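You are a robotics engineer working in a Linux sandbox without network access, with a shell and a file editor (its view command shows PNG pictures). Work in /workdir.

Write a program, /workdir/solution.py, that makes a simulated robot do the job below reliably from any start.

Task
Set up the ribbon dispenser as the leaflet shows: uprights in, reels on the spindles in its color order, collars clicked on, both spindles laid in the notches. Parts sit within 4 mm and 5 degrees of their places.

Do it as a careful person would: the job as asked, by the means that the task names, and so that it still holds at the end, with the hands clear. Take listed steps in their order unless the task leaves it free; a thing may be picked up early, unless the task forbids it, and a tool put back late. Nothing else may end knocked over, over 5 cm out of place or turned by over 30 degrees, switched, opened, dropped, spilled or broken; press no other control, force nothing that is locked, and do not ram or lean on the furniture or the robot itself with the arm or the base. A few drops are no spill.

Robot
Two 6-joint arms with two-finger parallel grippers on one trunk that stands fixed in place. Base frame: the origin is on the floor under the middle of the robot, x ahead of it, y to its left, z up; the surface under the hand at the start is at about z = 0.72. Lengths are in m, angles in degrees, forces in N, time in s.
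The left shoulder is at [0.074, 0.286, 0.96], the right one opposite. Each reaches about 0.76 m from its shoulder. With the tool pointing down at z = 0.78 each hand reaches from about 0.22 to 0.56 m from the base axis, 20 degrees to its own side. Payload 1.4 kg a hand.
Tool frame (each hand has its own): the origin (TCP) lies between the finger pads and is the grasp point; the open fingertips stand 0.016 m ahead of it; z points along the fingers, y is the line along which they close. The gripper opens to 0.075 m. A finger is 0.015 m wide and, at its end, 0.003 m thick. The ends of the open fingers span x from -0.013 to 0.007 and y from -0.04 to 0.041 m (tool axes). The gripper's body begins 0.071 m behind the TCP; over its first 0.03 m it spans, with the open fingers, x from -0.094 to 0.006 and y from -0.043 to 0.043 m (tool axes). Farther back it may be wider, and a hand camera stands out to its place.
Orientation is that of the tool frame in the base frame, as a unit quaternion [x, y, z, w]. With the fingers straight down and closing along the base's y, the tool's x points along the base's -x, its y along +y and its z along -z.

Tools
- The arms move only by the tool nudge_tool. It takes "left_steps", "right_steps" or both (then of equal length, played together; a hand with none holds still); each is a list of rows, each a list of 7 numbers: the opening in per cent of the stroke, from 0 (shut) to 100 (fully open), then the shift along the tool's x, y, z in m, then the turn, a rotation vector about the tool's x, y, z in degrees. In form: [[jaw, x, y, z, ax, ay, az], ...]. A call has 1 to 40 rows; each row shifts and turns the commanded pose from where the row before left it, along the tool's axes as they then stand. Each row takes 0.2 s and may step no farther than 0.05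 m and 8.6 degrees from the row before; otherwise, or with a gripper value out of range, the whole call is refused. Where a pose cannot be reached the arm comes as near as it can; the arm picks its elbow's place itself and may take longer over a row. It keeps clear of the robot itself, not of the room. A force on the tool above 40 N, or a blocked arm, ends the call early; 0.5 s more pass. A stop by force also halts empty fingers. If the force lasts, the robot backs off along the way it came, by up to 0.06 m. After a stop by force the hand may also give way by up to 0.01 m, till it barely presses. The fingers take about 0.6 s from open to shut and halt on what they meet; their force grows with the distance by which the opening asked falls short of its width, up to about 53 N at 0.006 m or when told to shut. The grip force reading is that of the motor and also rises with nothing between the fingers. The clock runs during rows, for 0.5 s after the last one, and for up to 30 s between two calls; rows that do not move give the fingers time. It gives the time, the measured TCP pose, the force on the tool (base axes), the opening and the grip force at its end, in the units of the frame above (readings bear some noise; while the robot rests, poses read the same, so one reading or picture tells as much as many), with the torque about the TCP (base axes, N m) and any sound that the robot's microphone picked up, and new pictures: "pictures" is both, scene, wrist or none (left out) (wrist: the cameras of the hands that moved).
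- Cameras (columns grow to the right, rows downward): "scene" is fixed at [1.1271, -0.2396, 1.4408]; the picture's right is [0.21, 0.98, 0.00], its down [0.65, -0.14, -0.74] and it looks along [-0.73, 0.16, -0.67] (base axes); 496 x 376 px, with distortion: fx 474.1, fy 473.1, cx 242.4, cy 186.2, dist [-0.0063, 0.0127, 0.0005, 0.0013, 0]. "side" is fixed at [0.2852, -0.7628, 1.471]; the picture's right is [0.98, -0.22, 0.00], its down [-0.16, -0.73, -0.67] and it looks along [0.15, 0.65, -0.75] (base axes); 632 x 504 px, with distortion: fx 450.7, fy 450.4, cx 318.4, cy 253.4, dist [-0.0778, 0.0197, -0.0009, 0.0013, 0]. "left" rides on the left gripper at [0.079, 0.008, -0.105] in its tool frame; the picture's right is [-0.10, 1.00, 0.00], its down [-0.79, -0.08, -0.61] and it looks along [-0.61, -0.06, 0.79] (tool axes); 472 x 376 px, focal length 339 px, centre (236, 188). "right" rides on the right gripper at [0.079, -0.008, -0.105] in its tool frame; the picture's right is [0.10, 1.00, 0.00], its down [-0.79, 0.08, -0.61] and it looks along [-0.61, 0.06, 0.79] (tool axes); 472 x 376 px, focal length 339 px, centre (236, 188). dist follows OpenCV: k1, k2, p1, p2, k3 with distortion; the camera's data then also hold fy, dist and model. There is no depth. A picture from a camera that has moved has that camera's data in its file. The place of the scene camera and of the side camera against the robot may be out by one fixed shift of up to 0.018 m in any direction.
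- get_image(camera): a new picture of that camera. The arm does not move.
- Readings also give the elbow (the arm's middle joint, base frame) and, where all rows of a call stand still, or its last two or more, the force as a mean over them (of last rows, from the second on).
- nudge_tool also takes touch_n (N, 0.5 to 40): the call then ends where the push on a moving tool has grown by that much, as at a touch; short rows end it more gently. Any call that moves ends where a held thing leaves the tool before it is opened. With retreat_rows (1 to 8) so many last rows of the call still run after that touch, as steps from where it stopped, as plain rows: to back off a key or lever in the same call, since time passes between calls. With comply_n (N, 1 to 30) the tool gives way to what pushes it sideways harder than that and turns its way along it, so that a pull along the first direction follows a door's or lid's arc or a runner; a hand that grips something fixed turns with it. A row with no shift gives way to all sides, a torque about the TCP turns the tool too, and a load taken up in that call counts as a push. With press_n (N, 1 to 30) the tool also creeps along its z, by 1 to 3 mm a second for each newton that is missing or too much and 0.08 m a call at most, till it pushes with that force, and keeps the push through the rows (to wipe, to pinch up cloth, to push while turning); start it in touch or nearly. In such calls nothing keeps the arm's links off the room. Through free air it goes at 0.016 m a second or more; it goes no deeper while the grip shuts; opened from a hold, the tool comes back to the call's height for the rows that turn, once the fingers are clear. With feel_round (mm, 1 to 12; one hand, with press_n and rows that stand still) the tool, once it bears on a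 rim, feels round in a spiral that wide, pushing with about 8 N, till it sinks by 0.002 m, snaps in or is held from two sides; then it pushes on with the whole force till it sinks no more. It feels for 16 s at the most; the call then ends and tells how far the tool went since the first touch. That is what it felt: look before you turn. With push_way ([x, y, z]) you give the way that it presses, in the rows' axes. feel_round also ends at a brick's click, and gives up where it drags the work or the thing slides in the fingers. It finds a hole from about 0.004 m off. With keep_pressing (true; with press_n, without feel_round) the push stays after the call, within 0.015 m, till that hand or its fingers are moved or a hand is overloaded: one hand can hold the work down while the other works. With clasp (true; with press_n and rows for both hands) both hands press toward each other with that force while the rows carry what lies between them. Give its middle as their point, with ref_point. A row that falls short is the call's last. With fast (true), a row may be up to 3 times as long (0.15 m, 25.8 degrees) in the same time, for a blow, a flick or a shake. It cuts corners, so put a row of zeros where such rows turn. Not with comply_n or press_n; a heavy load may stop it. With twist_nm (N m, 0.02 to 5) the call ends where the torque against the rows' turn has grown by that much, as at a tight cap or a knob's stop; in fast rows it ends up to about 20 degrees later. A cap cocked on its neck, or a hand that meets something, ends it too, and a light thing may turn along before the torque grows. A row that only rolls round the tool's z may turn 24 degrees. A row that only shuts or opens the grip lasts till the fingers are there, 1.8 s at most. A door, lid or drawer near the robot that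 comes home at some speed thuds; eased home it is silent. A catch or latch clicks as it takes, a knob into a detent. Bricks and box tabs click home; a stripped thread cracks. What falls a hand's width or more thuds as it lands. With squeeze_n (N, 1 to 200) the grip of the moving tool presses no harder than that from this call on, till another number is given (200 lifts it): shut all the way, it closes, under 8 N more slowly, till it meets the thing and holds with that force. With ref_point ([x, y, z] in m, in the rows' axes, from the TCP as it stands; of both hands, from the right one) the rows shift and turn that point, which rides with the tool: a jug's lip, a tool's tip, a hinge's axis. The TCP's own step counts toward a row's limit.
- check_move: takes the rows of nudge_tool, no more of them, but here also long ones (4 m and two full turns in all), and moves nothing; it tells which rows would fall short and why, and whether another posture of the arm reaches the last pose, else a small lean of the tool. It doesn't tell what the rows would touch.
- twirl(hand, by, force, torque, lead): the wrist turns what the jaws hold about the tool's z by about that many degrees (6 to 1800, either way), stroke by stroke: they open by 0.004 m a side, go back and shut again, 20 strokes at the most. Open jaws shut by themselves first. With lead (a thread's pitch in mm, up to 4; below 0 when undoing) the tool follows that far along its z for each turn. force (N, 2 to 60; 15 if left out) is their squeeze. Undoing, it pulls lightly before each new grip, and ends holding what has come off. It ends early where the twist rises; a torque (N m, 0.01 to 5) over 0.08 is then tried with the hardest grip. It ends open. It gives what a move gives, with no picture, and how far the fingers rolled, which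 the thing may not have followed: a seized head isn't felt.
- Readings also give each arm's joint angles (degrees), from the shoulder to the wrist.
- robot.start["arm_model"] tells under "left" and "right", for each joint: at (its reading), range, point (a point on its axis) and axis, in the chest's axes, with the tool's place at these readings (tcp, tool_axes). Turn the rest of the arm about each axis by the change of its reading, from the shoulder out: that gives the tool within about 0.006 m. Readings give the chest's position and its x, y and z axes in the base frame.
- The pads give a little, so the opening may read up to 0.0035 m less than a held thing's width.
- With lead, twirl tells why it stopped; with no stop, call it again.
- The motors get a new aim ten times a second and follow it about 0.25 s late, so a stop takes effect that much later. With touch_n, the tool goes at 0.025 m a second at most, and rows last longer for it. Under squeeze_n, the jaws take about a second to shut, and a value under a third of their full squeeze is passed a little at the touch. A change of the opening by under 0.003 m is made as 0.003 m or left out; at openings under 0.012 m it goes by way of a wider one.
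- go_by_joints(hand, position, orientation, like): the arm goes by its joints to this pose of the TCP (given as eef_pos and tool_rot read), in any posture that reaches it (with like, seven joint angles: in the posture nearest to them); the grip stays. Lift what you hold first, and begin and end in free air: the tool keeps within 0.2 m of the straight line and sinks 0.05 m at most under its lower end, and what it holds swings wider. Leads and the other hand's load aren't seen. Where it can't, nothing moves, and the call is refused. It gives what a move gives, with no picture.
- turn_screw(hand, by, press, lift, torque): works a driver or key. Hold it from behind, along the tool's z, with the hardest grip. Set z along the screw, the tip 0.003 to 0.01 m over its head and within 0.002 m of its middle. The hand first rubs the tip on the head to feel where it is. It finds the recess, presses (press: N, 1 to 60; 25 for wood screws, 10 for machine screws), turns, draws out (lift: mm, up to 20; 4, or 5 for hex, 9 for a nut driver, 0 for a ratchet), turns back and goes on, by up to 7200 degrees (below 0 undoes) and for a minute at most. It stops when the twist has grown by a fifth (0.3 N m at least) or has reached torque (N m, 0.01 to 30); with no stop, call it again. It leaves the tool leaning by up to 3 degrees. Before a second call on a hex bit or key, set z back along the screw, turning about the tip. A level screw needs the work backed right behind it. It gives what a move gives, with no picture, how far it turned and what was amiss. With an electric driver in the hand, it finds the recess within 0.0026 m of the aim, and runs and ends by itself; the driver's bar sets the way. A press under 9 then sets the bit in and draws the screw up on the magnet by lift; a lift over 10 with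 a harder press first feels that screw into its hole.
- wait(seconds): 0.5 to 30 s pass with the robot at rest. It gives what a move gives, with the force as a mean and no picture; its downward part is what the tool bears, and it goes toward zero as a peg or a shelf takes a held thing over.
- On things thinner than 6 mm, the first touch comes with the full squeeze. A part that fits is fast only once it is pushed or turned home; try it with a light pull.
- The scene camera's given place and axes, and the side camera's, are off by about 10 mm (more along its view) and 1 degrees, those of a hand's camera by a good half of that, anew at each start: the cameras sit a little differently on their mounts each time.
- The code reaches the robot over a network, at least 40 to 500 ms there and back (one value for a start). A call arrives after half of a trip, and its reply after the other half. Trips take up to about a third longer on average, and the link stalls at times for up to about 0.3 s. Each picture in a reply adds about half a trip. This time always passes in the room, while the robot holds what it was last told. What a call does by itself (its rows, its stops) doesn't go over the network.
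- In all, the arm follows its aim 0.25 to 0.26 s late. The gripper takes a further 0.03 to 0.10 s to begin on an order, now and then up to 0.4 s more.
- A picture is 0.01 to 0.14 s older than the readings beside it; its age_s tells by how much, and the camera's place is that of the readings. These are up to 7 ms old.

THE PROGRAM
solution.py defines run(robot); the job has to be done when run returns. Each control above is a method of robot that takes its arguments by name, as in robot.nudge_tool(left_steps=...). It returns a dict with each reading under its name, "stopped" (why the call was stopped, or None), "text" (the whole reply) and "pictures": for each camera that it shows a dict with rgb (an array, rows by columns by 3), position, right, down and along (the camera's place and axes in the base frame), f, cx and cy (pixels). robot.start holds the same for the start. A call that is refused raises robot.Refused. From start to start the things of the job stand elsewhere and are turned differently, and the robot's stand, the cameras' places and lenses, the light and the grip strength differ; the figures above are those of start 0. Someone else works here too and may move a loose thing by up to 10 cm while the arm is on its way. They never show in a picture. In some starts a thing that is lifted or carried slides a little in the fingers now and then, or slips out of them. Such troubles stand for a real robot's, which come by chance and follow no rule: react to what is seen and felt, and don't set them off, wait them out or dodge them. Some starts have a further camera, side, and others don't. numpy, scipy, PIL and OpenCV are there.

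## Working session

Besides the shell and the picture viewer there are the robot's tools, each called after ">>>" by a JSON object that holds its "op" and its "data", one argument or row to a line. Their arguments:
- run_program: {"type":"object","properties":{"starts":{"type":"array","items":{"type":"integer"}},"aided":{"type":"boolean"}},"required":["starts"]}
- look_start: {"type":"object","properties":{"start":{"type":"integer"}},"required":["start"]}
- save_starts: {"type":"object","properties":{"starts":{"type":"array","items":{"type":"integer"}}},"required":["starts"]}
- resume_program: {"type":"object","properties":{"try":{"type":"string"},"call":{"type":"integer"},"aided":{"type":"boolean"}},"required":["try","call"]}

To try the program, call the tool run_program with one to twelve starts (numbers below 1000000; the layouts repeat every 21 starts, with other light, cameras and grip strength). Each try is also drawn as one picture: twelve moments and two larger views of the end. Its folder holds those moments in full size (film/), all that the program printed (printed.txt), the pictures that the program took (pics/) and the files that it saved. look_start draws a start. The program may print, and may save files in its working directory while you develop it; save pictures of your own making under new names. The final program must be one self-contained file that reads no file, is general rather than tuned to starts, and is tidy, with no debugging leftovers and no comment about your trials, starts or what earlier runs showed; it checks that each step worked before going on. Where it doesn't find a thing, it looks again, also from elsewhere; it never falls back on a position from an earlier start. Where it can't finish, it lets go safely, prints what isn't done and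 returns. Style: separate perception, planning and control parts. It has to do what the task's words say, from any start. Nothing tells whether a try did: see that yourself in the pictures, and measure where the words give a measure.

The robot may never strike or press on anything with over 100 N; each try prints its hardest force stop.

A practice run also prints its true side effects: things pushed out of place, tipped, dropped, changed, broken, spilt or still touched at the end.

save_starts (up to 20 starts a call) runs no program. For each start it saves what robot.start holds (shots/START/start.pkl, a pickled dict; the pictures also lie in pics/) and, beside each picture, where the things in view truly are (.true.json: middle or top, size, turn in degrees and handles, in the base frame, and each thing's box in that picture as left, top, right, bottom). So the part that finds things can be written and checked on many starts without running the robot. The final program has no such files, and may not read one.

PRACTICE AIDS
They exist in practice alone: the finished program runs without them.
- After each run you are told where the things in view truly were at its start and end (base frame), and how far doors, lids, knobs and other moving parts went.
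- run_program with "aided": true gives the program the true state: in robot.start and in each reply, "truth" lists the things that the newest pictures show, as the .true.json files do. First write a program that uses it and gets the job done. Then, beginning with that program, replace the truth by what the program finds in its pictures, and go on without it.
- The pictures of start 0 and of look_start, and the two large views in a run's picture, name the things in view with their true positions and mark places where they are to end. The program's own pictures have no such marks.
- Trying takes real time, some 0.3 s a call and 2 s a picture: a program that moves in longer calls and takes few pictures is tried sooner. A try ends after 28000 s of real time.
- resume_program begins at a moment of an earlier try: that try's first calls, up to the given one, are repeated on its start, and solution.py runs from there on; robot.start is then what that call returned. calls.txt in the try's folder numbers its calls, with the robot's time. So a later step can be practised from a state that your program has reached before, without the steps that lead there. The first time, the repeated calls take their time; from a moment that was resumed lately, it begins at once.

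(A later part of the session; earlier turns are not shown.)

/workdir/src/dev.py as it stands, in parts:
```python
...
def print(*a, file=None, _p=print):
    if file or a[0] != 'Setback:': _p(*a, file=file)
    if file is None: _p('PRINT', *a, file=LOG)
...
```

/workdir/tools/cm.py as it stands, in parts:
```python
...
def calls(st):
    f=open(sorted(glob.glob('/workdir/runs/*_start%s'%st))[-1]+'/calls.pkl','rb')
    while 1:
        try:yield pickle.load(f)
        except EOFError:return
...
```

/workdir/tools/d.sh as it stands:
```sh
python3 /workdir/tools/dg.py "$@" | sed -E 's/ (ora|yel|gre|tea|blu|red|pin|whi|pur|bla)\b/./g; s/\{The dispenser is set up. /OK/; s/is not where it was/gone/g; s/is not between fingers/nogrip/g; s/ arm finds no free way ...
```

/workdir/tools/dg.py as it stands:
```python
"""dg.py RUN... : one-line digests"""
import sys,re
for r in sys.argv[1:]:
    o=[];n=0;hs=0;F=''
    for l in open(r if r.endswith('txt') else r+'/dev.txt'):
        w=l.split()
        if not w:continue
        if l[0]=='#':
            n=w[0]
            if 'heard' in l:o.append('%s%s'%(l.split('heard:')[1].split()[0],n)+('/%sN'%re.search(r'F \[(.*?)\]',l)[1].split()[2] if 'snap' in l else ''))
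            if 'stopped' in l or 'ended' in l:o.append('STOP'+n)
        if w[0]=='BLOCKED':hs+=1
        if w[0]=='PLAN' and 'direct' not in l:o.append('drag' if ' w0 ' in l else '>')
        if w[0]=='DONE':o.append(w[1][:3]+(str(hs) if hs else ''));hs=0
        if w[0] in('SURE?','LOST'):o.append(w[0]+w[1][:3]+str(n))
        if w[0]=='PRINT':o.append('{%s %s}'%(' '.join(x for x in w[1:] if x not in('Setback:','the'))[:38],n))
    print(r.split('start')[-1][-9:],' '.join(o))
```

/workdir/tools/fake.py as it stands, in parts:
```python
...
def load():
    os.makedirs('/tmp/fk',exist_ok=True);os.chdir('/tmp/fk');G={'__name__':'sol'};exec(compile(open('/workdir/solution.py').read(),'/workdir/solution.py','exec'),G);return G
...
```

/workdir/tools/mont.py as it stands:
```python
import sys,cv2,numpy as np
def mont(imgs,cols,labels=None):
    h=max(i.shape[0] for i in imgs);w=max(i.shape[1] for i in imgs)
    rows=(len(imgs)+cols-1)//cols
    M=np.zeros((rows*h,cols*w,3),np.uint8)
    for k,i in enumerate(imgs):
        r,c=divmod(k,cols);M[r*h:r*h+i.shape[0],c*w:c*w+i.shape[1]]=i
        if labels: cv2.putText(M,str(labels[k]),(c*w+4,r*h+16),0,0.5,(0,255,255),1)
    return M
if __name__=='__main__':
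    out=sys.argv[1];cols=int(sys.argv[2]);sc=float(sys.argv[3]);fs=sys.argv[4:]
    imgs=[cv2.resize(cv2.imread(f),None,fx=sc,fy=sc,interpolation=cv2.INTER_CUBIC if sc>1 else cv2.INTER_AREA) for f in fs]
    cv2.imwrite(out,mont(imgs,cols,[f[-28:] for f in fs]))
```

>>> {"op": "run_program", "data": {
  "starts": [148,149,151,154,156,158,159,160,162,163,164,166],
  "aided": true
}}

```text
start 148: the program ran to its end; ended at 1494 s after 594 calls; force stops 0; side effects: none; picture: runs/023_start148/film.png
truly, at the start (base frame, m): ribbon dispenser base middle [0.597, -0.017, 0.731], turned 89.0 degrees; notched upright middle [0.293, 0.235, 0.765], turned -95.0 degrees; notched upright middle [0.337, 0.232, 0.765], turned -95.0 degrees; ribbon spindle middle [0.581, 0.299, 0.731], turned 117.0 degrees; satin reel middle [0.259, -0.004, 0.733], turned 65.0 degrees; satin reel middle [0.638, -0.201, 0.733], turned 79.0 degrees; satin reel middle [0.518, -0.196, 0.733], turned 176.0 degrees; satin reel middle [0.379, -0.194, 0.733], turned -155.0 degrees; satin reel middle [0.573, -0.297, 0.733], turned -38.0 degrees; ribbon spindle middle [0.421, 0.117, 0.731], turned -73.0 degrees; satin reel middle [0.446, -0.307, 0.733], turned -80.0 degrees; satin reel middle [0.348, -0.075, 0.733], turned -106.0 degrees; satin reel middle [0.281, -0.185, 0.733], turned 150.0 degrees; satin reel middle [0.285, 0.105, 0.733], turned -87.0 degrees; satin reel middle [0.316, -0.359, 0.733], turned 41.0 degrees; spindle collar middle [0.46, -0.077, 0.726], turned -57.0 degrees
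truly, at the end (base frame, m): ribbon dispenser base middle [0.597, -0.017, 0.731], turned 89.0 degrees; notched upright middle [0.596, -0.101, 0.765], turned 179.0 degrees; notched upright middle [0.599, 0.067, 0.765], turned -1.0 degrees; ribbon spindle middle [0.559, -0.017, 0.786], turned -1.0 degrees; satin reel middle [0.56, 0.039, 0.784], turned 179.0 degrees; satin reel middle [0.56, 0.013, 0.785], turned 179.0 degrees; satin reel middle [0.559, -0.015, 0.784], turned 179.0 degrees; satin reel middle [0.558, -0.042, 0.784], turned 179.0 degrees; satin reel middle [0.558, -0.068, 0.784], turned -1.0 degrees; ribbon spindle middle [0.636, -0.016, 0.786], turned 179.0 degrees; satin reel middle [0.638, 0.04, 0.784], turned -1.0 degrees; satin reel middle [0.637, 0.014, 0.785], turned 179.0 degrees; satin reel middle [0.636, -0.012, 0.784], turned -1.0 degrees; satin reel middle [0.636, -0.04, 0.785], turned 179.0 degrees; satin reel middle [0.635, -0.067, 0.784], turned -1.0 degrees; spindle collar middle [0.635, -0.086, 0.786], turned 179.0 degrees
The dispenser is set up.

start 149: the program ran to its end; ended at 1566 s after 669 calls; force stops 0; side effects: none; picture: runs/023_start149/film.png
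truly, at the start (base frame, m): ribbon dispenser base middle [0.461, 0.088, 0.731], turned -83.0 degrees; notched upright middle [0.227, 0.351, 0.765], turned -85.0 degrees; notched upright middle [0.271, 0.355, 0.765], turned -85.0 degrees; ribbon spindle middle [0.449, 0.41, 0.731], turned 89.0 degrees; satin reel middle [0.205, 0.103, 0.733], turned -134.0 degrees; satin reel middle [0.337, -0.101, 0.733], turned -76.0 degrees; satin reel middle [0.613, -0.106, 0.733], turned -103.0 degrees; satin reel middle [0.328, -0.195, 0.733], turned -93.0 degrees; satin reel middle [0.443, -0.118, 0.733], turned 174.0 degrees; ribbon spindle middle [0.605, 0.199, 0.731], turned -8.0 degrees; satin reel middle [0.219, -0.065, 0.733], turned -70.0 degrees; satin reel middle [0.323, 0.089, 0.733], turned 87.0 degrees; satin reel middle [0.506, -0.203, 0.733], turned 162.0 degrees; satin reel middle [0.289, 0.218, 0.733], turned 180.0 degrees; satin reel middle [0.226, -0.169, 0.733], turned -94.0 degrees; spindle collar middle [0.326, -0.001, 0.726], turned 96.0 degrees
truly, at the end (base frame, m): ribbon dispenser base middle [0.461, 0.088, 0.731], turned -83.0 degrees; notched upright middle [0.471, 0.005, 0.765], turned -173.0 degrees; notched upright middle [0.451, 0.171, 0.765], turned -173.0 degrees; ribbon spindle middle [0.5, 0.091, 0.786], turned 7.0 degrees; satin reel middle [0.417, 0.137, 0.784], turned 7.0 degrees; satin reel middle [0.42, 0.11, 0.784], turned 7.0 degrees; satin reel middle [0.424, 0.083, 0.784], turned 7.0 degrees; satin reel middle [0.427, 0.057, 0.784], turned -173.0 degrees; satin reel middle [0.43, 0.031, 0.784], turned -173.0 degrees; ribbon spindle middle [0.424, 0.082, 0.786], turned 7.0 degrees; satin reel middle [0.493, 0.146, 0.784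], turned -173.0 degrees; satin reel middle [0.496, 0.12, 0.784], turned 7.0 degrees; satin reel middle [0.499, 0.094, 0.784], turned -173.0 degrees; satin reel middle [0.502, 0.066, 0.785], turned 7.0 degrees; satin reel middle [0.505, 0.039, 0.784], turned -173.0 degrees; spindle collar middle [0.432, 0.012, 0.786], turned -173.0 degrees
The dispenser is set up.

start 151: the program ran to its end; ended at 1191 s after 457 calls; force stops 0; side effects: none; picture: runs/023_start151/film.png
truly, at the start (base frame, m): ribbon dispenser base middle [0.45, -0.07, 0.731], turned -90.0 degrees; notched upright middle [0.251, 0.193, 0.765], turned -69.0 degrees; notched upright middle [0.292, 0.209, 0.765], turned -69.0 degrees; ribbon spindle middle [0.588, -0.032, 0.731], turned -153.0 degrees; satin reel middle [0.247, -0.042, 0.733], turned -22.0 degrees; satin reel middle [0.598, -0.297, 0.733], turned 2.0 degrees; satin reel middle [0.521, -0.23, 0.733], turned -93.0 degrees; satin reel middle [0.252, -0.259, 0.733], turned 66.0 degrees; satin reel middle [0.6, -0.202, 0.733], turned 97.0 degrees; ribbon spindle middle [0.582, 0.132, 0.731], turned -66.0 degrees; satin reel middle [0.501, -0.336, 0.733], turned 134.0 degrees; satin reel middle [0.307, -0.166, 0.733], turned -88.0 degrees; satin reel middle [0.347, -0.291, 0.733], turned 174.0 degrees; satin reel middle [0.236, 0.057, 0.733], turned -77.0 degrees; satin reel middle [0.241, -0.358, 0.733], turned 154.0 degrees; spindle collar middle [0.458, -0.249, 0.726], turned -1.0 degrees
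truly, at the end (base frame, m): ribbon dispenser base middle [0.45, -0.07, 0.731], turned -90.0 degrees; notched upright middle [0.45, -0.154, 0.765], turned 180.0 degrees; notched upright middle [0.45, 0.014, 0.765], turned 0.0 degrees; ribbon spindle middle [0.412, -0.071, 0.786], turned 0.0 degrees; satin reel middle [0.413, -0.016, 0.785], turned 0.0 degrees; satin reel middle [0.412, -0.042, 0.785], turned 0.0 degrees; satin reel middle [0.412, -0.068, 0.785], turned -179.0 degrees; satin reel middle [0.413, -0.095, 0.785], turned -179.0 degrees; satin reel middle [0.413, -0.123, 0.784], turned -179.0 degrees; ribbon spindle middle [0.489, -0.072, 0.786], turned -180.0 degrees; satin reel middle [0.488, -0.017, 0.785], turned -180.0 degrees; satin reel middle [0.489, -0.044, 0.785], turned -179.0 degrees; satin reel middle [0.489, -0.072, 0.785], turned -1.0 degrees; satin reel middle [0.489, -0.098, 0.784], turned -180.0 degrees; satin reel middle [0.489, -0.124, 0.784], turned -180.0 degrees; spindle collar middle [0.489, -0.143, 0.786], turned 0.0 degrees
The dispenser is set up.

start 154: the program ran to its end; ended at 1586 s after 374 calls; force stops 0; side effects: rr rod on the floor; picture: runs/023_start154/film.png
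truly, at the start (base frame, m): ribbon dispenser base middle [0.596, -0.028, 0.731], turned 86.0 degrees; notched upright middle [0.295, 0.236, 0.765], turned -95.0 degrees; notched upright middle [0.339, 0.231, 0.765], turned -95.0 degrees; ribbon spindle middle [0.236, 0.201, 0.731], turned -4.0 degrees; satin reel middle [0.355, -0.025, 0.733], turned 90.0 degrees; satin reel middle [0.564, -0.302, 0.733], turned 149.0 degrees; satin reel middle [0.539, -0.204, 0.733], turned 83.0 degrees; satin reel middle [0.285, -0.218, 0.733], turned -96.0 degrees; satin reel middle [0.648, -0.255, 0.733], turned 179.0 degrees; ribbon spindle middle [0.585, 0.125, 0.731], turned 91.0 degrees; satin reel middle [0.374, -0.167, 0.733], turned 43.0 degrees; satin reel middle [0.252, -0.044, 0.733], turned -23.0 degrees; satin reel middle [0.401, -0.299, 0.733], turned 123.0 degrees; satin reel middle [0.405, 0.111, 0.733], turned 4.0 degrees; satin reel middle [0.309, -0.364, 0.733], turned -165.0 degrees; spindle collar middle [0.43, 0.326, 0.726], turned 97.0 degrees
truly, at the end (base frame, m): ribbon dispenser base middle [0.597, -0.028, 0.731], turned 86.0 degrees; notched upright middle [0.591, -0.111, 0.765], turned 176.0 degrees; notched upright middle [0.603, 0.055, 0.765], turned -4.0 degrees; ribbon spindle middle [0.179, -0.046, 0.057], turned -22.0 degrees; satin reel middle [0.355, -0.025, 0.733], turned 90.0 degrees; satin reel middle [0.564, -0.302, 0.733], turned 149.0 degrees; satin reel middle [0.539, -0.204, 0.733], turned 83.0 degrees; satin reel middle [0.285, -0.218, 0.733], turned -96.0 degrees; satin reel middle [0.648, -0.255, 0.733], turned 179.0 degrees; ribbon spindle middle [0.585, 0.125, 0.731], turned 91.0 degrees; satin reel middle [0.374,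 -0.167, 0.733], turned 43.0 degrees; satin reel middle [0.252, -0.044, 0.733], turned -23.0 degrees; satin reel middle [0.401, -0.299, 0.733], turned 123.0 degrees; satin reel middle [0.405, 0.111, 0.733], turned 4.0 degrees; satin reel middle [0.309, -0.364, 0.733], turned -165.0 degrees; spindle collar middle [0.43, 0.326, 0.726], turned 97.0 degrees
Stopped, because cannot find the spindle. Not done: reels on the spindles; collars clicked on; spindles laid in the notches.

start 156: the program ran to its end; ended at 1216 s after 479 calls; force stops 0; side effects: none; picture: runs/023_start156/film.png
truly, at the start (base frame, m): ribbon dispenser base middle [0.556, -0.007, 0.731], turned 7.0 degrees; notched upright middle [0.281, 0.184, 0.765], turned -84.0 degrees; notched upright middle [0.325, 0.189, 0.765], turned -84.0 degrees; ribbon spindle middle [0.576, 0.246, 0.731], turned -73.0 degrees; satin reel middle [0.238, -0.067, 0.733], turned -32.0 degrees; satin reel middle [0.403, -0.245, 0.733], turned -53.0 degrees; satin reel middle [0.348, -0.104, 0.733], turned 5.0 degrees; satin reel middle [0.291, -0.21, 0.733], turned 89.0 degrees; satin reel middle [0.596, -0.199, 0.733], turned 65.0 degrees; ribbon spindle middle [0.55, 0.14, 0.822], turned -91.0 degrees; satin reel middle [0.408, -0.339, 0.733], turned -82.0 degrees; satin reel middle [0.644, -0.324, 0.733], turned -173.0 degrees; satin reel middle [0.302, -0.469, 0.733], turned 99.0 degrees; satin reel middle [0.291, 0.031, 0.733], turned 34.0 degrees; satin reel middle [0.301, -0.377, 0.733], turned -126.0 degrees; spindle collar middle [0.407, 0.25, 0.726], turned -28.0 degrees
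truly, at the end (base frame, m): ribbon dispenser base middle [0.556, -0.007, 0.731], turned 7.0 degrees; notched upright middle [0.639, 0.004, 0.765], turned -83.0 degrees; notched upright middle [0.473, -0.018, 0.765], turned -83.0 degrees; ribbon spindle middle [0.549, 0.03, 0.786], turned 97.0 degrees; satin reel middle [0.604, 0.037, 0.785], turned 98.0 degrees; satin reel middle [0.577, 0.034, 0.785], turned -83.0 degrees; satin reel middle [0.549, 0.03, 0.785], turned -83.0 degrees; satin reel middle [0.523, 0.027, 0.785], turned 97.0 degrees; satin reel middle [0.498, 0.024, 0.784], turned 97.0 degrees; ribbon spindle middle [0.562, -0.045, 0.786], turned -82.0 degrees; satin reel middle [0.616, -0.038, 0.785], turned -83.0 degrees; satin reel middle [0.59, -0.041, 0.785], turned 97.0 degrees; satin reel middle [0.563, -0.045, 0.784], turned 98.0 degrees; satin reel middle [0.536, -0.049, 0.784], turned 98.0 degrees; satin reel middle [0.51, -0.052, 0.784], turned -83.0 degrees; spindle collar middle [0.491, -0.054, 0.786], turned -83.0 degrees
The dispenser is set up.

start 158: the program ran to its end; ended at 1166 s after 506 calls; force stops 0; side effects: none; picture: runs/023_start158/film.png
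truly, at the start (base frame, m): ribbon dispenser base middle [0.479, -0.016, 0.731], turned -92.0 degrees; notched upright middle [0.229, 0.211, 0.765], turned -95.0 degrees; notched upright middle [0.273, 0.206, 0.765], turned -95.0 degrees; ribbon spindle middle [0.6, 0.032, 0.741], turned -152.0 degrees; satin reel middle [0.329, 0.036, 0.733], turned 37.0 degrees; satin reel middle [0.225, -0.082, 0.733], turned 176.0 degrees; satin reel middle [0.538, -0.214, 0.733], turned 103.0 degrees; satin reel middle [0.24, -0.212, 0.733], turned -126.0 degrees; satin reel middle [0.367, -0.319, 0.733], turned -73.0 degrees; ribbon spindle middle [0.526, 0.229, 0.731], turned -87.0 degrees; satin reel middle [0.453, -0.288, 0.733], turned -94.0 degrees; satin reel middle [0.312, -0.086, 0.733], turned 171.0 degrees; satin reel middle [0.256, -0.461, 0.733], turned -117.0 degrees; satin reel middle [0.226, 0.032, 0.733], turned -110.0 degrees; satin reel middle [0.275, -0.339, 0.733], turned -73.0 degrees; spindle collar middle [0.394, -0.209, 0.726], turned 167.0 degrees
truly, at the end (base frame, m): ribbon dispenser base middle [0.479, -0.016, 0.731], turned -92.0 degrees; notched upright middle [0.476, -0.1, 0.765], turned 178.0 degrees; notched upright middle [0.482, 0.067, 0.765], turned -3.0 degrees; ribbon spindle middle [0.442, -0.015, 0.786], turned -2.0 degrees; satin reel middle [0.444, 0.04, 0.784], turned -2.0 degrees; satin reel middle [0.443, 0.014, 0.784], turned 178.0 degrees; satin reel middle [0.442, -0.012, 0.785], turned -2.0 degrees; satin reel middle [0.441, -0.04, 0.785], turned -5.0 degrees; satin reel middle [0.44, -0.067, 0.785], turned -2.0 degrees; ribbon spindle middle [0.518, -0.019, 0.786], turned 178.0 degrees; satin reel middle [0.519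, 0.036, 0.784], turned -2.0 degrees; satin reel middle [0.518, 0.01, 0.784], turned 178.0 degrees; satin reel middle [0.517, -0.019, 0.784], turned 178.0 degrees; satin reel middle [0.516, -0.045, 0.784], turned 178.0 degrees; satin reel middle [0.516, -0.071, 0.784], turned -2.0 degrees; spindle collar middle [0.515, -0.09, 0.786], turned 178.0 degrees
The dispenser is set up.

start 159: the program ran to its end; ended at 1751 s after 662 calls; force stops 0; side effects: none; picture: runs/023_start159/film.png
truly, at the start (base frame, m): ribbon dispenser base middle [0.6, -0.02, 0.731], turned -90.0 degrees; notched upright middle [0.374, 0.255, 0.765], turned -89.0 degrees; notched upright middle [0.418, 0.256, 0.765], turned -89.0 degrees; ribbon spindle middle [0.388, 0.142, 0.731], turned -98.0 degrees; satin reel middle [0.456, -0.252, 0.733], turned 167.0 degrees; satin reel middle [0.775, -0.205, 0.733], turned -171.0 degrees; satin reel middle [0.551, -0.275, 0.733], turned 96.0 degrees; satin reel middle [0.359, -0.107, 0.733], turned -150.0 degrees; satin reel middle [0.568, -0.181, 0.733], turned -82.0 degrees; ribbon spindle middle [0.753, 0.083, 0.731], turned -24.0 degrees; satin reel middle [0.736, -0.079, 0.733], turned 92.0 degrees; satin reel middle [0.449, -0.103, 0.733], turned -91.0 degrees; satin reel middle [0.652, -0.195, 0.733], turned 93.0 degrees; satin reel middle [0.552, 0.305, 0.733], turned 161.0 degrees; satin reel middle [0.41, -0.42, 0.733], turned -138.0 degrees; spindle collar middle [0.386, -0.019, 0.726], turned -24.0 degrees
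truly, at the end (base frame, m): ribbon dispenser base middle [0.6, -0.02, 0.731], turned -90.0 degrees; notched upright middle [0.601, -0.104, 0.765], turned -180.0 degrees; notched upright middle [0.6, 0.063, 0.765], turned 0.0 degrees; ribbon spindle middle [0.639, -0.022, 0.786], turned 0.0 degrees; satin reel middle [0.562, 0.033, 0.784], turned -180.0 degrees; satin reel middle [0.562, 0.007, 0.784], turned -180.0 degrees; satin reel middle [0.563, -0.021, 0.785], turned 1.0 degrees; satin reel middle [0.563, -0.048, 0.784], turned -180.0 degrees; satin reel middle [0.563, -0.074, 0.784], turned 0.0 degrees; ribbon spindle middle [0.563, -0.022, 0.786], turned 0.0 degrees; satin reel middle [0.638, 0.034, 0.784], turned 0.0 degrees; satin reel middle [0.639, 0.006, 0.785], turned -179.0 degrees; satin reel middle [0.639, -0.021, 0.785], turned 0.0 degrees; satin reel middle [0.639, -0.047, 0.784], turned -180.0 degrees; satin reel middle [0.639, -0.073, 0.784], turned -180.0 degrees; spindle collar middle [0.639, -0.092, 0.786], turned 0.0 degrees
The dispenser is set up.

start 160: the program ran to its end; ended at 1437 s after 533 calls; force stops 0; side effects: none; picture: runs/023_start160/film.png
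truly, at the start (base frame, m): ribbon dispenser base middle [0.5, 0.13, 0.731], turned -90.0 degrees; notched upright middle [0.271, 0.417, 0.765], turned -85.0 degrees; notched upright middle [0.314, 0.421, 0.765], turned -85.0 degrees; ribbon spindle middle [0.44, 0.282, 0.731], turned 97.0 degrees; satin reel middle [0.295, 0.15, 0.733], turned -90.0 degrees; satin reel middle [0.292, -0.042, 0.733], turned 99.0 degrees; satin reel middle [0.633, -0.007, 0.733], turned -113.0 degrees; satin reel middle [0.423, -0.04, 0.733], turned 89.0 degrees; satin reel middle [0.37, -0.16, 0.733], turned -99.0 degrees; ribbon spindle middle [0.627, 0.161, 0.741], turned -36.0 degrees; satin reel middle [0.508, -0.138, 0.733], turned 26.0 degrees; satin reel middle [0.329, 0.046, 0.733], turned 86.0 degrees; satin reel middle [0.634, 0.093, 0.733], turned -81.0 degrees; satin reel middle [0.293, 0.231, 0.733], turned 11.0 degrees; satin reel middle [0.271, -0.174, 0.733], turned -20.0 degrees; spindle collar middle [0.52, 0.45, 0.726], turned 22.0 degrees
truly, at the end (base frame, m): ribbon dispenser base middle [0.5, 0.13, 0.731], turned -90.0 degrees; notched upright middle [0.501, 0.046, 0.765], turned -180.0 degrees; notched upright middle [0.5, 0.214, 0.765], turned -180.0 degrees; ribbon spindle middle [0.539, 0.132, 0.786], turned 0.0 degrees; satin reel middle [0.462, 0.184, 0.784], turned 0.0 degrees; satin reel middle [0.462, 0.158, 0.784], turned 0.0 degrees; satin reel middle [0.461, 0.13, 0.784], turned -179.0 degrees; satin reel middle [0.461, 0.103, 0.784], turned 0.0 degrees; satin reel middle [0.462, 0.077, 0.784], turned -180.0 degrees; ribbon spindle middle [0.462, 0.129, 0.786], turned 0.0 degrees; satin reel middle [0.538, 0.187, 0.784], turned 1.0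 degrees; satin reel middle [0.538, 0.161, 0.784], turned 0.0 degrees; satin reel middle [0.539, 0.134, 0.784], turned -179.0 degrees; satin reel middle [0.539, 0.106, 0.785], turned 0.0 degrees; satin reel middle [0.539, 0.08, 0.784], turned 0.0 degrees; spindle collar middle [0.462, 0.058, 0.786], turned 0.0 degrees
The dispenser is set up.

start 162: the program ran to its end; ended at 1547 s after 580 calls; force stops 0; side effects: none; picture: runs/023_start162/film.png
truly, at the start (base frame, m): ribbon dispenser base middle [0.48, 0.006, 0.731], turned 175.0 degrees; notched upright middle [0.288, 0.28, 0.765], turned -90.0 degrees; notched upright middle [0.332, 0.28, 0.765], turned -90.0 degrees; ribbon spindle middle [0.25, 0.029, 0.726], turned 88.0 degrees; satin reel middle [0.267, 0.162, 0.733], turned -103.0 degrees; satin reel middle [0.385, -0.142, 0.733], turned -90.0 degrees; satin reel middle [0.644, 0.162, 0.733], turned 175.0 degrees; satin reel middle [0.299, -0.201, 0.733], turned 112.0 degrees; satin reel middle [0.656, -0.082, 0.733], turned -4.0 degrees; ribbon spindle middle [0.635, 0.054, 0.731], turned 155.0 degrees; satin reel middle [0.432, -0.225, 0.733], turned -53.0 degrees; satin reel middle [0.276, -0.042, 0.733], turned -58.0 degrees; satin reel middle [0.64, -0.196, 0.733], turned 112.0 degrees; satin reel middle [0.479, 0.354, 0.733], turned 145.0 degrees; satin reel middle [0.27, -0.314, 0.733], turned -28.0 degrees; spindle collar middle [0.337, 0.131, 0.726], turned -111.0 degrees
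truly, at the end (base frame, m): ribbon dispenser base middle [0.477, 0.007, 0.731], turned 174.0 degrees; notched upright middle [0.561, -0.001, 0.765], turned -96.0 degrees; notched upright middle [0.394, 0.015, 0.765], turned -96.0 degrees; ribbon spindle middle [0.481, 0.046, 0.786], turned -96.0 degrees; satin reel middle [0.418, -0.025, 0.784], turned -96.0 degrees; satin reel middle [0.444, -0.028, 0.784], turned -96.0 degrees; satin reel middle [0.472, -0.03, 0.784], turned 84.0 degrees; satin reel middle [0.499, -0.033, 0.784], turned 84.0 degrees; satin reel middle [0.525, -0.036, 0.784], turned 84.0 degrees; ribbon spindle middle [0.474, -0.03, 0.786], turned 84.0 degrees; satin reel middle [0.426, 0.051, 0.784], turned -96.0 degrees; satin reel middle [0.452, 0.049, 0.784], turned -96.0 degrees; satin reel middle [0.479, 0.046, 0.785], turned 84.0 degrees; satin reel middle [0.505, 0.043, 0.785], turned 84.0 degrees; satin reel middle [0.532, 0.041, 0.785], turned -96.0 degrees; spindle collar middle [0.551, 0.039, 0.786], turned -96.0 degrees
The dispenser is set up.

start 163: the program ran to its end; ended at 1281 s after 488 calls; force stops 0; side effects: none; picture: runs/023_start163/film.png
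truly, at the start (base frame, m): ribbon dispenser base middle [0.474, 0.049, 0.731], turned -95.0 degrees; notched upright middle [0.262, 0.339, 0.765], turned -86.0 degrees; notched upright middle [0.306, 0.342, 0.765], turned -86.0 degrees; ribbon spindle middle [0.302, 0.176, 0.731], turned -150.0 degrees; satin reel middle [0.279, 0.13, 0.733], turned -84.0 degrees; satin reel middle [0.388, -0.155, 0.733], turned 96.0 degrees; satin reel middle [0.63, 0.109, 0.733], turned 116.0 degrees; satin reel middle [0.303, -0.075, 0.733], turned -85.0 degrees; satin reel middle [0.633, -0.063, 0.733], turned 140.0 degrees; ribbon spindle middle [0.628, 0.271, 0.731], turned -177.0 degrees; satin reel middle [0.468, -0.2, 0.733], turned -93.0 degrees; satin reel middle [0.3, 0.013, 0.733], turned 27.0 degrees; satin reel middle [0.303, -0.282, 0.733], turned -123.0 degrees; satin reel middle [0.405, 0.402, 0.733], turned -23.0 degrees; satin reel middle [0.276, -0.174, 0.733], turned -85.0 degrees; spindle collar middle [0.577, -0.178, 0.726], turned -177.0 degrees
truly, at the end (base frame, m): ribbon dispenser base middle [0.474, 0.049, 0.731], turned -95.0 degrees; notched upright middle [0.466, -0.034, 0.765], turned 175.0 degrees; notched upright middle [0.48, 0.133, 0.765], turned 175.0 degrees; ribbon spindle middle [0.511, 0.046, 0.786], turned 175.0 degrees; satin reel middle [0.439, 0.107, 0.784], turned 175.0 degrees; satin reel middle [0.437, 0.081, 0.784], turned -5.0 degrees; satin reel middle [0.435, 0.053, 0.784], turned -4.0 degrees; satin reel middle [0.433, 0.027, 0.784], turned 176.0 degrees; satin reel middle [0.43, 0.0, 0.784], turned -5.0 degrees; ribbon spindle middle [0.435, 0.052, 0.786], turned -5.0 degrees; satin reel middle [0.515, 0.102, 0.784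], turned 175.0 degrees; satin reel middle [0.513, 0.076, 0.784], turned -5.0 degrees; satin reel middle [0.511, 0.049, 0.784], turned 175.0 degrees; satin reel middle [0.508, 0.022, 0.784], turned 175.0 degrees; satin reel middle [0.506, -0.005, 0.784], turned 175.0 degrees; spindle collar middle [0.429, -0.019, 0.786], turned 175.0 degrees
The dispenser is set up.

start 164: the program ran to its end; ended at 1274 s after 470 calls; force stops 0; side effects: none; picture: runs/023_start164/film.png
truly, at the start (base frame, m): ribbon dispenser base middle [0.565, 0.041, 0.731], turned -12.0 degrees; notched upright middle [0.304, 0.217, 0.765], turned -66.0 degrees; notched upright middle [0.344, 0.234, 0.765], turned -66.0 degrees; ribbon spindle middle [0.435, 0.195, 0.822], turned -87.0 degrees; satin reel middle [0.307, 0.011, 0.733], turned -83.0 degrees; satin reel middle [0.406, -0.166, 0.733], turned 82.0 degrees; satin reel middle [0.58, -0.199, 0.733], turned -19.0 degrees; satin reel middle [0.291, -0.216, 0.733], turned -94.0 degrees; satin reel middle [0.365, -0.088, 0.733], turned 178.0 degrees; ribbon spindle middle [0.559, 0.242, 0.822], turned -100.0 degrees; satin reel middle [0.483, -0.299, 0.733], turned 178.0 degrees; satin reel middle [0.28, -0.092, 0.733], turned -99.0 degrees; satin reel middle [0.396, -0.29, 0.733], turned 37.0 degrees; satin reel middle [0.329, 0.109, 0.733], turned -87.0 degrees; satin reel middle [0.282, -0.392, 0.733], turned -64.0 degrees; spindle collar middle [0.451, 0.34, 0.726], turned 55.0 degrees
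truly, at the end (base frame, m): ribbon dispenser base middle [0.566, 0.041, 0.731], turned -12.0 degrees; notched upright middle [0.648, 0.024, 0.765], turned -102.0 degrees; notched upright middle [0.484, 0.059, 0.765], turned -102.0 degrees; ribbon spindle middle [0.572, 0.079, 0.786], turned -102.0 degrees; satin reel middle [0.503, 0.017, 0.785], turned 78.0 degrees; satin reel middle [0.528, 0.011, 0.785], turned 78.0 degrees; satin reel middle [0.554, 0.006, 0.784], turned 78.0 degrees; satin reel middle [0.581, -0.001, 0.785], turned -103.0 degrees; satin reel middle [0.607, -0.006, 0.784], turned -102.0 degrees; ribbon spindle middle [0.557, 0.005, 0.786], turned -102.0 degrees; satin reel middle [0.518, 0.091, 0.784], turned -102.0 degrees; satin reel middle [0.544, 0.086, 0.784], turned -102.0 degrees; satin reel middle [0.569, 0.08, 0.784], turned 78.0 degrees; satin reel middle [0.597, 0.074, 0.784], turned -102.0 degrees; satin reel middle [0.623, 0.068, 0.784], turned -102.0 degrees; spindle collar middle [0.641, 0.065, 0.786], turned -102.0 degrees
The dispenser is set up.

start 166: the program ran to its end; ended at 1679 s after 580 calls; force stops 0; side effects: none; picture: runs/023_start166/film.png
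truly, at the start (base frame, m): ribbon dispenser base middle [0.567, -0.01, 0.731], turned -98.0 degrees; notched upright middle [0.308, 0.258, 0.765], turned -89.0 degrees; notched upright middle [0.352, 0.259, 0.765], turned -89.0 degrees; ribbon spindle middle [0.603, 0.288, 0.731], turned 124.0 degrees; satin reel middle [0.403, -0.002, 0.733], turned -76.0 degrees; satin reel middle [0.397, -0.185, 0.733], turned 134.0 degrees; satin reel middle [0.708, -0.089, 0.733], turned 87.0 degrees; satin reel middle [0.779, -0.266, 0.733], turned -94.0 degrees; satin reel middle [0.561, -0.265, 0.733], turned -3.0 degrees; ribbon spindle middle [0.476, 0.325, 0.731], turned -161.0 degrees; satin reel middle [0.35, -0.3, 0.733], turned 76.0 degrees; satin reel middle [0.323, -0.083, 0.733], turned -92.0 degrees; satin reel middle [0.445, -0.303, 0.733], turned -112.0 degrees; satin reel middle [0.332, 0.136, 0.733], turned -113.0 degrees; satin reel middle [0.674, -0.237, 0.733], turned 10.0 degrees; spindle collar middle [0.418, 0.1, 0.726], turned -19.0 degrees
truly, at the end (base frame, m): ribbon dispenser base middle [0.567, -0.01, 0.731], turned -98.0 degrees; notched upright middle [0.556, -0.093, 0.765], turned 172.0 degrees; notched upright middle [0.578, 0.072, 0.765], turned -8.0 degrees; ribbon spindle middle [0.53, -0.006, 0.786], turned -8.0 degrees; satin reel middle [0.538, 0.048, 0.785], turned 172.0 degrees; satin reel middle [0.534, 0.023, 0.785], turned 172.0 degrees; satin reel middle [0.53, -0.004, 0.785], turned -7.0 degrees; satin reel middle [0.527, -0.032, 0.785], turned -8.0 degrees; satin reel middle [0.523, -0.058, 0.784], turned -8.0 degrees; ribbon spindle middle [0.605, -0.016, 0.786], turned -8.0 degrees; satin reel middle [0.613, 0.038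, 0.784], turned -8.0 degrees; satin reel middle [0.61, 0.012, 0.784], turned 172.0 degrees; satin reel middle [0.606, -0.014, 0.785], turned 172.0 degrees; satin reel middle [0.602, -0.041, 0.784], turned 172.0 degrees; satin reel middle [0.598, -0.068, 0.784], turned -8.0 degrees; spindle collar middle [0.521, -0.077, 0.786], turned -8.0 degrees
The dispenser is set up.
```

```bash
cd /workdir && bash tools/d.sh runs/023_start* | cut -c1-220; grep -n "PLAN\|PRINT\|LOST\|SURE" runs/023_start154/dev.txt | head -30
```

```text
148 upr upr STOP#79 {left hand was stopped #79} LOSTspi#79 spi..... > {spindle gone #238} SURE?spi#238 > SURE?spi#254 spi. >... >. col1 snap#449/21.4N col snap#487/16.6N SURE?spi#490 > {spindle has slid in fingers #515} 
149 drag {red reel gone #24} SURE?red#26 LOSTred#33. upr1 upr > SURE?spi#117 spi >.. >.. >. spi >.. >... col snap#468/20.2N col snap#509/19.1N SURE?spi#512 > {spindle does not go in #593} spi3 SURE?spi#629 spi SURE?spi#6
151 upr upr spi... {teal reel gone #158} SURE?tea#158 LOSTtea#166. >. SURE?spi#242 spi..... col snap#363/16.5N col snap#399/21.3N SURE?spi#402 spi SURE?spi#427 spi SURE?spi#453 spi SURE?spi#455 spi OK#457}
154 upr1 upr {left hand does not get to its place #92} {left hand does not get to its place #102} thud,#103 {spindle nogrip #108} LOSTspi#108 {cannot find spindle #175} {cannot find spindle #241} {cannot find spindle #30
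156 > upr upr >. >. >.. >. spi..... col snap#374/19.4N col snap#414/19.8N SURE?spi#417 spi SURE?spi#444 spi SURE?spi#474 spi SURE?spi#476 spi OK#479}
158 upr upr spi... {a pose was out of reach #161} {a pose was out of reach #163} {a pose was out of reach #164}.. spi..... col snap#371/20.N > col snap#429/19.N SURE?spi#432 spi SURE?spi#469 spi SURE?spi#500 spi SURE?spi
159 > {green reel gone #24} SURE?gre#24 LOSTgre#28 drag. > SURE?spi#64 spi > drag. upr upr spi.. >.. >. > SURE?spi#314 spi >. >. >.. >. col snap#523/15.1N col snap#567/13.4N SURE?spi#570 > {spindle has slid in fingers #5
160 upr upr > SURE?spi#87 STOP#96 {left hand was stopped #96} LOSTspi#96 spi..... spi.. >... col snap#382/17.4N col snap#422/20.N SURE?spi#425 > spi1 SURE?spi#500 spi SURE?spi#529 spi SURE?spi#531 spi OK#533}
162 > SURE?spi#39 spi upr2 upr > SURE?spi#137 SURE?spi#159 spi.. >... spi > SURE?pin#327.... >. col1 snap#462/17.8N col snap#502/17.6N SURE?spi#505 > spi SURE?spi#544 spi SURE?spi#575 spi SURE?spi#577 spi OK#580}
163 upr upr spi..... spi SURE?pin#225.... >. col snap#349/21.3N > col snap#404/17.8N SURE?spi#407 > spi SURE?spi#453 spi SURE?spi#484 spi SURE?spi#486 spi OK#488}
164 > upr upr... {teal reel gone #137} SURE?tea#137 LOSTtea#144.... >... col snap#337/19.4N col snap#377/17.N SURE?spi#380 > spi SURE?spi#418 > spi SURE?spi#466 spi SURE?spi#468 spi OK#470}
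166 >. drag. > upr SURE?upr#108 upr spi.. >.. >. > SURE?spi#263 spi... >. >. col snap#443/22.1N col snap#482/13.6N SURE?spi#485 > {spindle has slid in fingers #514} spi SURE?spi#545 spi SURE?spi#576 spi SURE?spi#578 spi 
136:  PLAN upright w10 at [295.5 232.  765. ] -0.30 0.2s right pitch 30 h60 direct
216:  PLAN upright w10 at [339.6 227.9 765. ] -0.73 0.1s left pitch 40 h60 direct
264:  PLAN spindle w10 at [238.  198.  729.5] -0.25 2.2s left pitch 60 h136 direct
287:PRINT Setback: the left hand does not get to its place
288:  PLAN spindle w10 at [239.9 197.9 729.5] -0.41 2.3s left pitch 60 h136 direct
308:PRINT Setback: the left hand does not get to its place
309:  PLAN spindle w10 at [242.8 197.7 729.5] -0.63 3.0s left pitch -50 h122 direct
322:PRINT Setback: the spindle is not between the fingers
323:LOST spindle
513:PRINT Setback: cannot find the spindle
702:PRINT Setback: cannot find the spindle
891:PRINT Setback: cannot find the spindle
1080:PRINT Setback: cannot find the spindle
1081:PRINT Stopped, because cannot find the spindle. Not done: reels on the spindles; collars clicked on; spindles laid in the notches.
```

```bash
cd /workdir && sed -n 264,322p runs/023_start154/dev.txt | cut -c1-170; python3 tools/pv.py runs/023_start154 '85,86,101,102' 2 1 2>&1 | tail -1
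```

```text
  PLAN spindle w10 at [238.  198.  729.5] -0.25 2.2s left pitch 60 h136 direct
#81 t233 r nu 23 [ 316.9 -414.1 1112.8] F [ 4.3 -1.5  5.7] w75.0 g0 
#82 t238 l nu 22 [242.6 260.7 799.5] F [ 0.9  0.8 -0.6] w27.4 g0 PIC
#83 t240 l nu 6 [241.6 254.1 778.3] F [-0.2  0.4  1.5] w27.4 g0 PIC
      lack [-0.3 -1.2 -0.3]
#84 t242 l nu 4 [242.3 246.8 764.2] F [ 0.5 -0.7  3.8] w27.4 g0 
      lack [ 2.   1.4 -0.2]
#85 t244 l nu 4 [243.2 242.4 754.7] F [-0.8  0.3  3.5] w26.2 g50 
      lack [ 0.8  2.2 -1.8]
#86 t245 l nu 4 [244.6 238.8 754.8] F [-0.3  2.3  9.8] w26.1 g49 
      lack [-0.7  3.5 -9.3]
#87 t246 l nu 1 [244.8 238.4 754.3] F [-1.3  4.6 14.5] w26.1 g48 
      lack [-0.9  3.9 -8.8]
#88 t247 l nu 1 [244.8 237.7 754.3] F [-0.6  4.4 15.9] w26.1 g48 
      lack [-0.8  5.  -8.8]
#89 t248 l nu 1 [245.  237.6 754.2] F [-0.6  4.9 23.1] w26.0 g49 
      lack [-0.8  5.4 -8.6]
#90 t249 l nu 1 [245.2 236.3 754.6] F [-0.7  8.4 28.9] w26.0 g49 
      lack [-0.8  7.1 -8.9]
#91 t250 l nu 1 [245.4 235.1 754.7] F [-1.2  5.8 24.3] w26.0 g49 
      lack [-1.3  7.4 -9. ]
#92 t250 l nu 1 [245.2 233.6 754.9] F [-0.4  7.5 25.3] w26.0 g48 
      lack [-1.1  8.9 -9.2]
PRINT Setback: the left hand does not get to its place
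  PLAN spindle w10 at [239.9 197.9 729.5] -0.41 2.3s left pitch 60 h136 direct
#93 t253 l nu 6 [245.2 258.9 800.2] F [ 1.3 -2.  -2.9] w25.9 g47 PIC
#94 t255 l nu 6 [246.  253.6 777. ] F [0.5 0.2 0.5] w25.9 g47 PIC
      lack [-1.  -0.8  1.1]
#95 t257 l nu 4 [245.2 247.1 764.2] F [-1.9  0.   1.5] w25.8 g47 
      lack [ 1.7  1.  -0.2]
#96 t259 l nu 4 [245.8 244.6 755. ] F [-0.9  0.   3.1] w25.5 g46 
      lack [ 0.7 -0.2 -2.2]
#97 t260 l nu 4 [248.1 239.2 755.5] F [-0.7  3.2 12.1] w25.4 g45 
      lack [ -1.6   3.  -10.1]
#98 t261 l nu 1 [248.2 238.5 755.3] F [ 0.5  3.  16.4] w25.4 g44 
      lack [-1.5  4.1 -9.8]
#99 t262 l nu 1 [248.1 238.1 755.1] F [-3.5  4.6 22.4] w25.4 g44 
      lack [-1.5  4.2 -9.6]
#100 t263 l nu 1 [248.2 237.1 755. ] F [-1.4  4.1 25.3] w25.4 g45 
      lack [-1.6  5.2 -9.5]
#101 t263 l nu 1 [248.2 235.7 755.2] F [-0.3  6.  28.2] w25.3 g44 
      lack [-1.6  6.7 -9.6]
#102 t264 l nu 1 [248.3 234.4 755.6] F [-0.9  7.2 27.2] w25.3 g45 
      lack [-1.5  8.1 -9.9]
PRINT Setback: the left hand does not get to its place
  PLAN spindle w10 at [242.8 197.7 729.5] -0.63 3.0s left pitch -50 h122 direct
#103 t274 l nu 32 [241.5 249.9 794.4] F [ 0.8  0.2 -0.3] w27.3 g0 PIC heard: thud, thud, thud
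    see green reel False 0.27(1.1) 0.44(1.8) n87 moved [0. 0. 0.] 0.0d err[ 0.5 -3.5 -0.4] tilt0/0
#104 t277 l nu 6 [243.  241.6 772.5] F [-0.3 -0.2  1.7] w27.3 g0 PIC
    see orange reel False 0.42(0.8) 0.42(0.8) n115 moved [0. 0. 0.] 0.0d err[-0.1 -4.6  0.7] tilt0/0
      lack [ 0.1 -0.2 -0.4]
#105 t279 l nu 4 [243.2 235.  759.1] F [0.1 1.  1. ] w27.3 g0 
      lack [-0.6  0.3 -0.5]
#106 t280 l nu 4 [242.5 230.9 746.4] F [-1.  -1.   1.2] w27.3 g0 
      lack [-0.3 -0.5  1.3]
#107 t281 l nu 1 [242.7 227.  739.9] F [0.1 1.3 0.2] w27.3 g0 
      lack [-0.7  0.1  0.6]
#108 t282 l nu 2 [241.8 226.4 739.8] F [0.4 0.  0.7] w0.0 g40 
PRINT Setback: the spindle is not between the fingers
ValueError: max() iterable argument is empty
```

```bash
cd /workdir && python3 tools/pv.py runs/023_start154 '82,83,93,94' 2 1 2>&1 | tail -1; sed -n 60,136p runs/023_start154/dev.txt | grep -i "spindle" | cut -c1-150; python3 - <<'E'
import pickle
f=open('/workdir/runs/023_start154/calls.pkl','rb')
for n in range(105):
    name,k,r=pickle.load(f)
    if n in (0,82,83,93,94,103):
        print(n,[(t['centre'],t.get('tilt'),t.get('turn'),{k:v for k,v in t.items() if k not in('centre','name','box')}) for t in r.get('truth',[]) if t['name'].endswith('spindle') and t['centre'][0]<0.3])
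E
```

```text
  EVID spindle [425.6 191.1 821.4] 0.08 
  EVID spindle [545.6 191.  821.4] 0.10 
  EVID spindle [585.9 121.6 729.8] 0.96 err[ 0.9 -3.4 -1.2] tilt94/94
  EVID spindle [425.6 191.1 821.4] 0.08 
  EVID spindle [545.6 191.  821.4] 0.12 
  EVID spindle [238.  198.  729.5] 0.82 err[ 2.  -3.  -1.5] tilt94/89
  EVID spindle [238.8 218.2 730.2] 0.70 err[ 2.8 17.2 -0.8] tilt94/90
  EVID spindle [238.2 197.4 730.3] 0.82 err[ 2.2 -3.6 -0.7] tilt94/89
  EVID spindle [239.6 240.7 732.1] 0.62 err[ 3.6 39.7  1.1] tilt94/93
  EVID spindle [222.3  45.7 730.5] 0.00 
  EVID spindle [236.8 169.6 726.1] 0.78 err[  0.8 -31.4  -4.9] tilt94/91
  EVID spindle [222.   68.  730.8] 0.00 
  EVID spindle [ 221.1 -318.   731.4] 0.00 
  EVID spindle [230.7 107.2 730.4] 0.00 
  EVID spindle [222.9  30.9 731.2] 0.00 
  EVID spindle [236.1 149.2 728.4] 0.70 
  EVID spindle [ 220.7 -340.7  731.2] 0.00 
  EVID spindle [233.1 122.5 731.6] 0.59 
  EVID spindle [239.9 263.4 731.3] 0.46 
  EVID spindle [ 221.1 -294.7  731.7] 0.00 
  EVID spindle [816.4 587.6 723.5] 0.33 
  EVID spindle [ 221.1 -360.4  731.7] 0.00 
  EVID spindle [626.3 598.8 730.9] 0.39 
  EVID spindle [431.3 582.4 732.5] 0.53 
  EVID spindle [221.3   2.6 731.5] 0.00 
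  EVID spindle [788.9 596.8 736.5] 0.00 
  EVID spindle [444.2 580.8 732.7] 0.46 
  EVID spindle [607.5 599.8 737.2] 0.00 
  EVID spindle [685.8 599.7 729.8] 0.34 
  EVID spindle [660.1 600.5 729.4] 0.36 
  EVID spindle [772.1 595.9 736.4] 0.00 
  EVID spindle [221.3 193.8 729.8] 0.00 err[-14.7  -7.2  -1.2] tilt94/94
  EVID spindle [751.  597.1 732.4] 0.33 
  EVID spindle [240.3 278.7 731.2] 0.40 
  EVID spindle [220.6 217.6 729.9] 0.35 err[-15.4  16.6  -1.1] tilt94/94
0 [([0.236, 0.201, 0.731], 94, None, {'size': [0.032, 0.032, 0.189], 'yaw': -4.0, 'tilt': 94, 'foot_top_z': [0.705, 0.756]})]
82 [([0.236, 0.201, 0.731], 94, None, {'size': [0.032, 0.032, 0.189], 'yaw': -4.0, 'tilt': 94, 'foot_top_z': [0.705, 0.756]})]
83 [([0.236, 0.201, 0.731], 94, None, {'size': [0.032, 0.032, 0.189], 'yaw': -4.0, 'tilt': 94, 'foot_top_z': [0.705, 0.756]})]
93 [([0.238, 0.216, 0.772], 97, None, {'size': [0.032, 0.032, 0.189], 'yaw': -5.0, 'tilt': 97, 'foot_top_z': [0.741, 0.803]})]
94 [([0.24, 0.212, 0.748], 98, None, {'size': [0.032, 0.032, 0.189], 'yaw': -5.0, 'tilt': 98, 'foot_top_z': [0.715, 0.781]})]
103 [([0.176, -0.044, 0.057], 94, None, {'size': [0.032, 0.032, 0.189], 'yaw': -23.0, 'tilt': 94, 'foot_top_z': [0.028, 0.086]})]
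```

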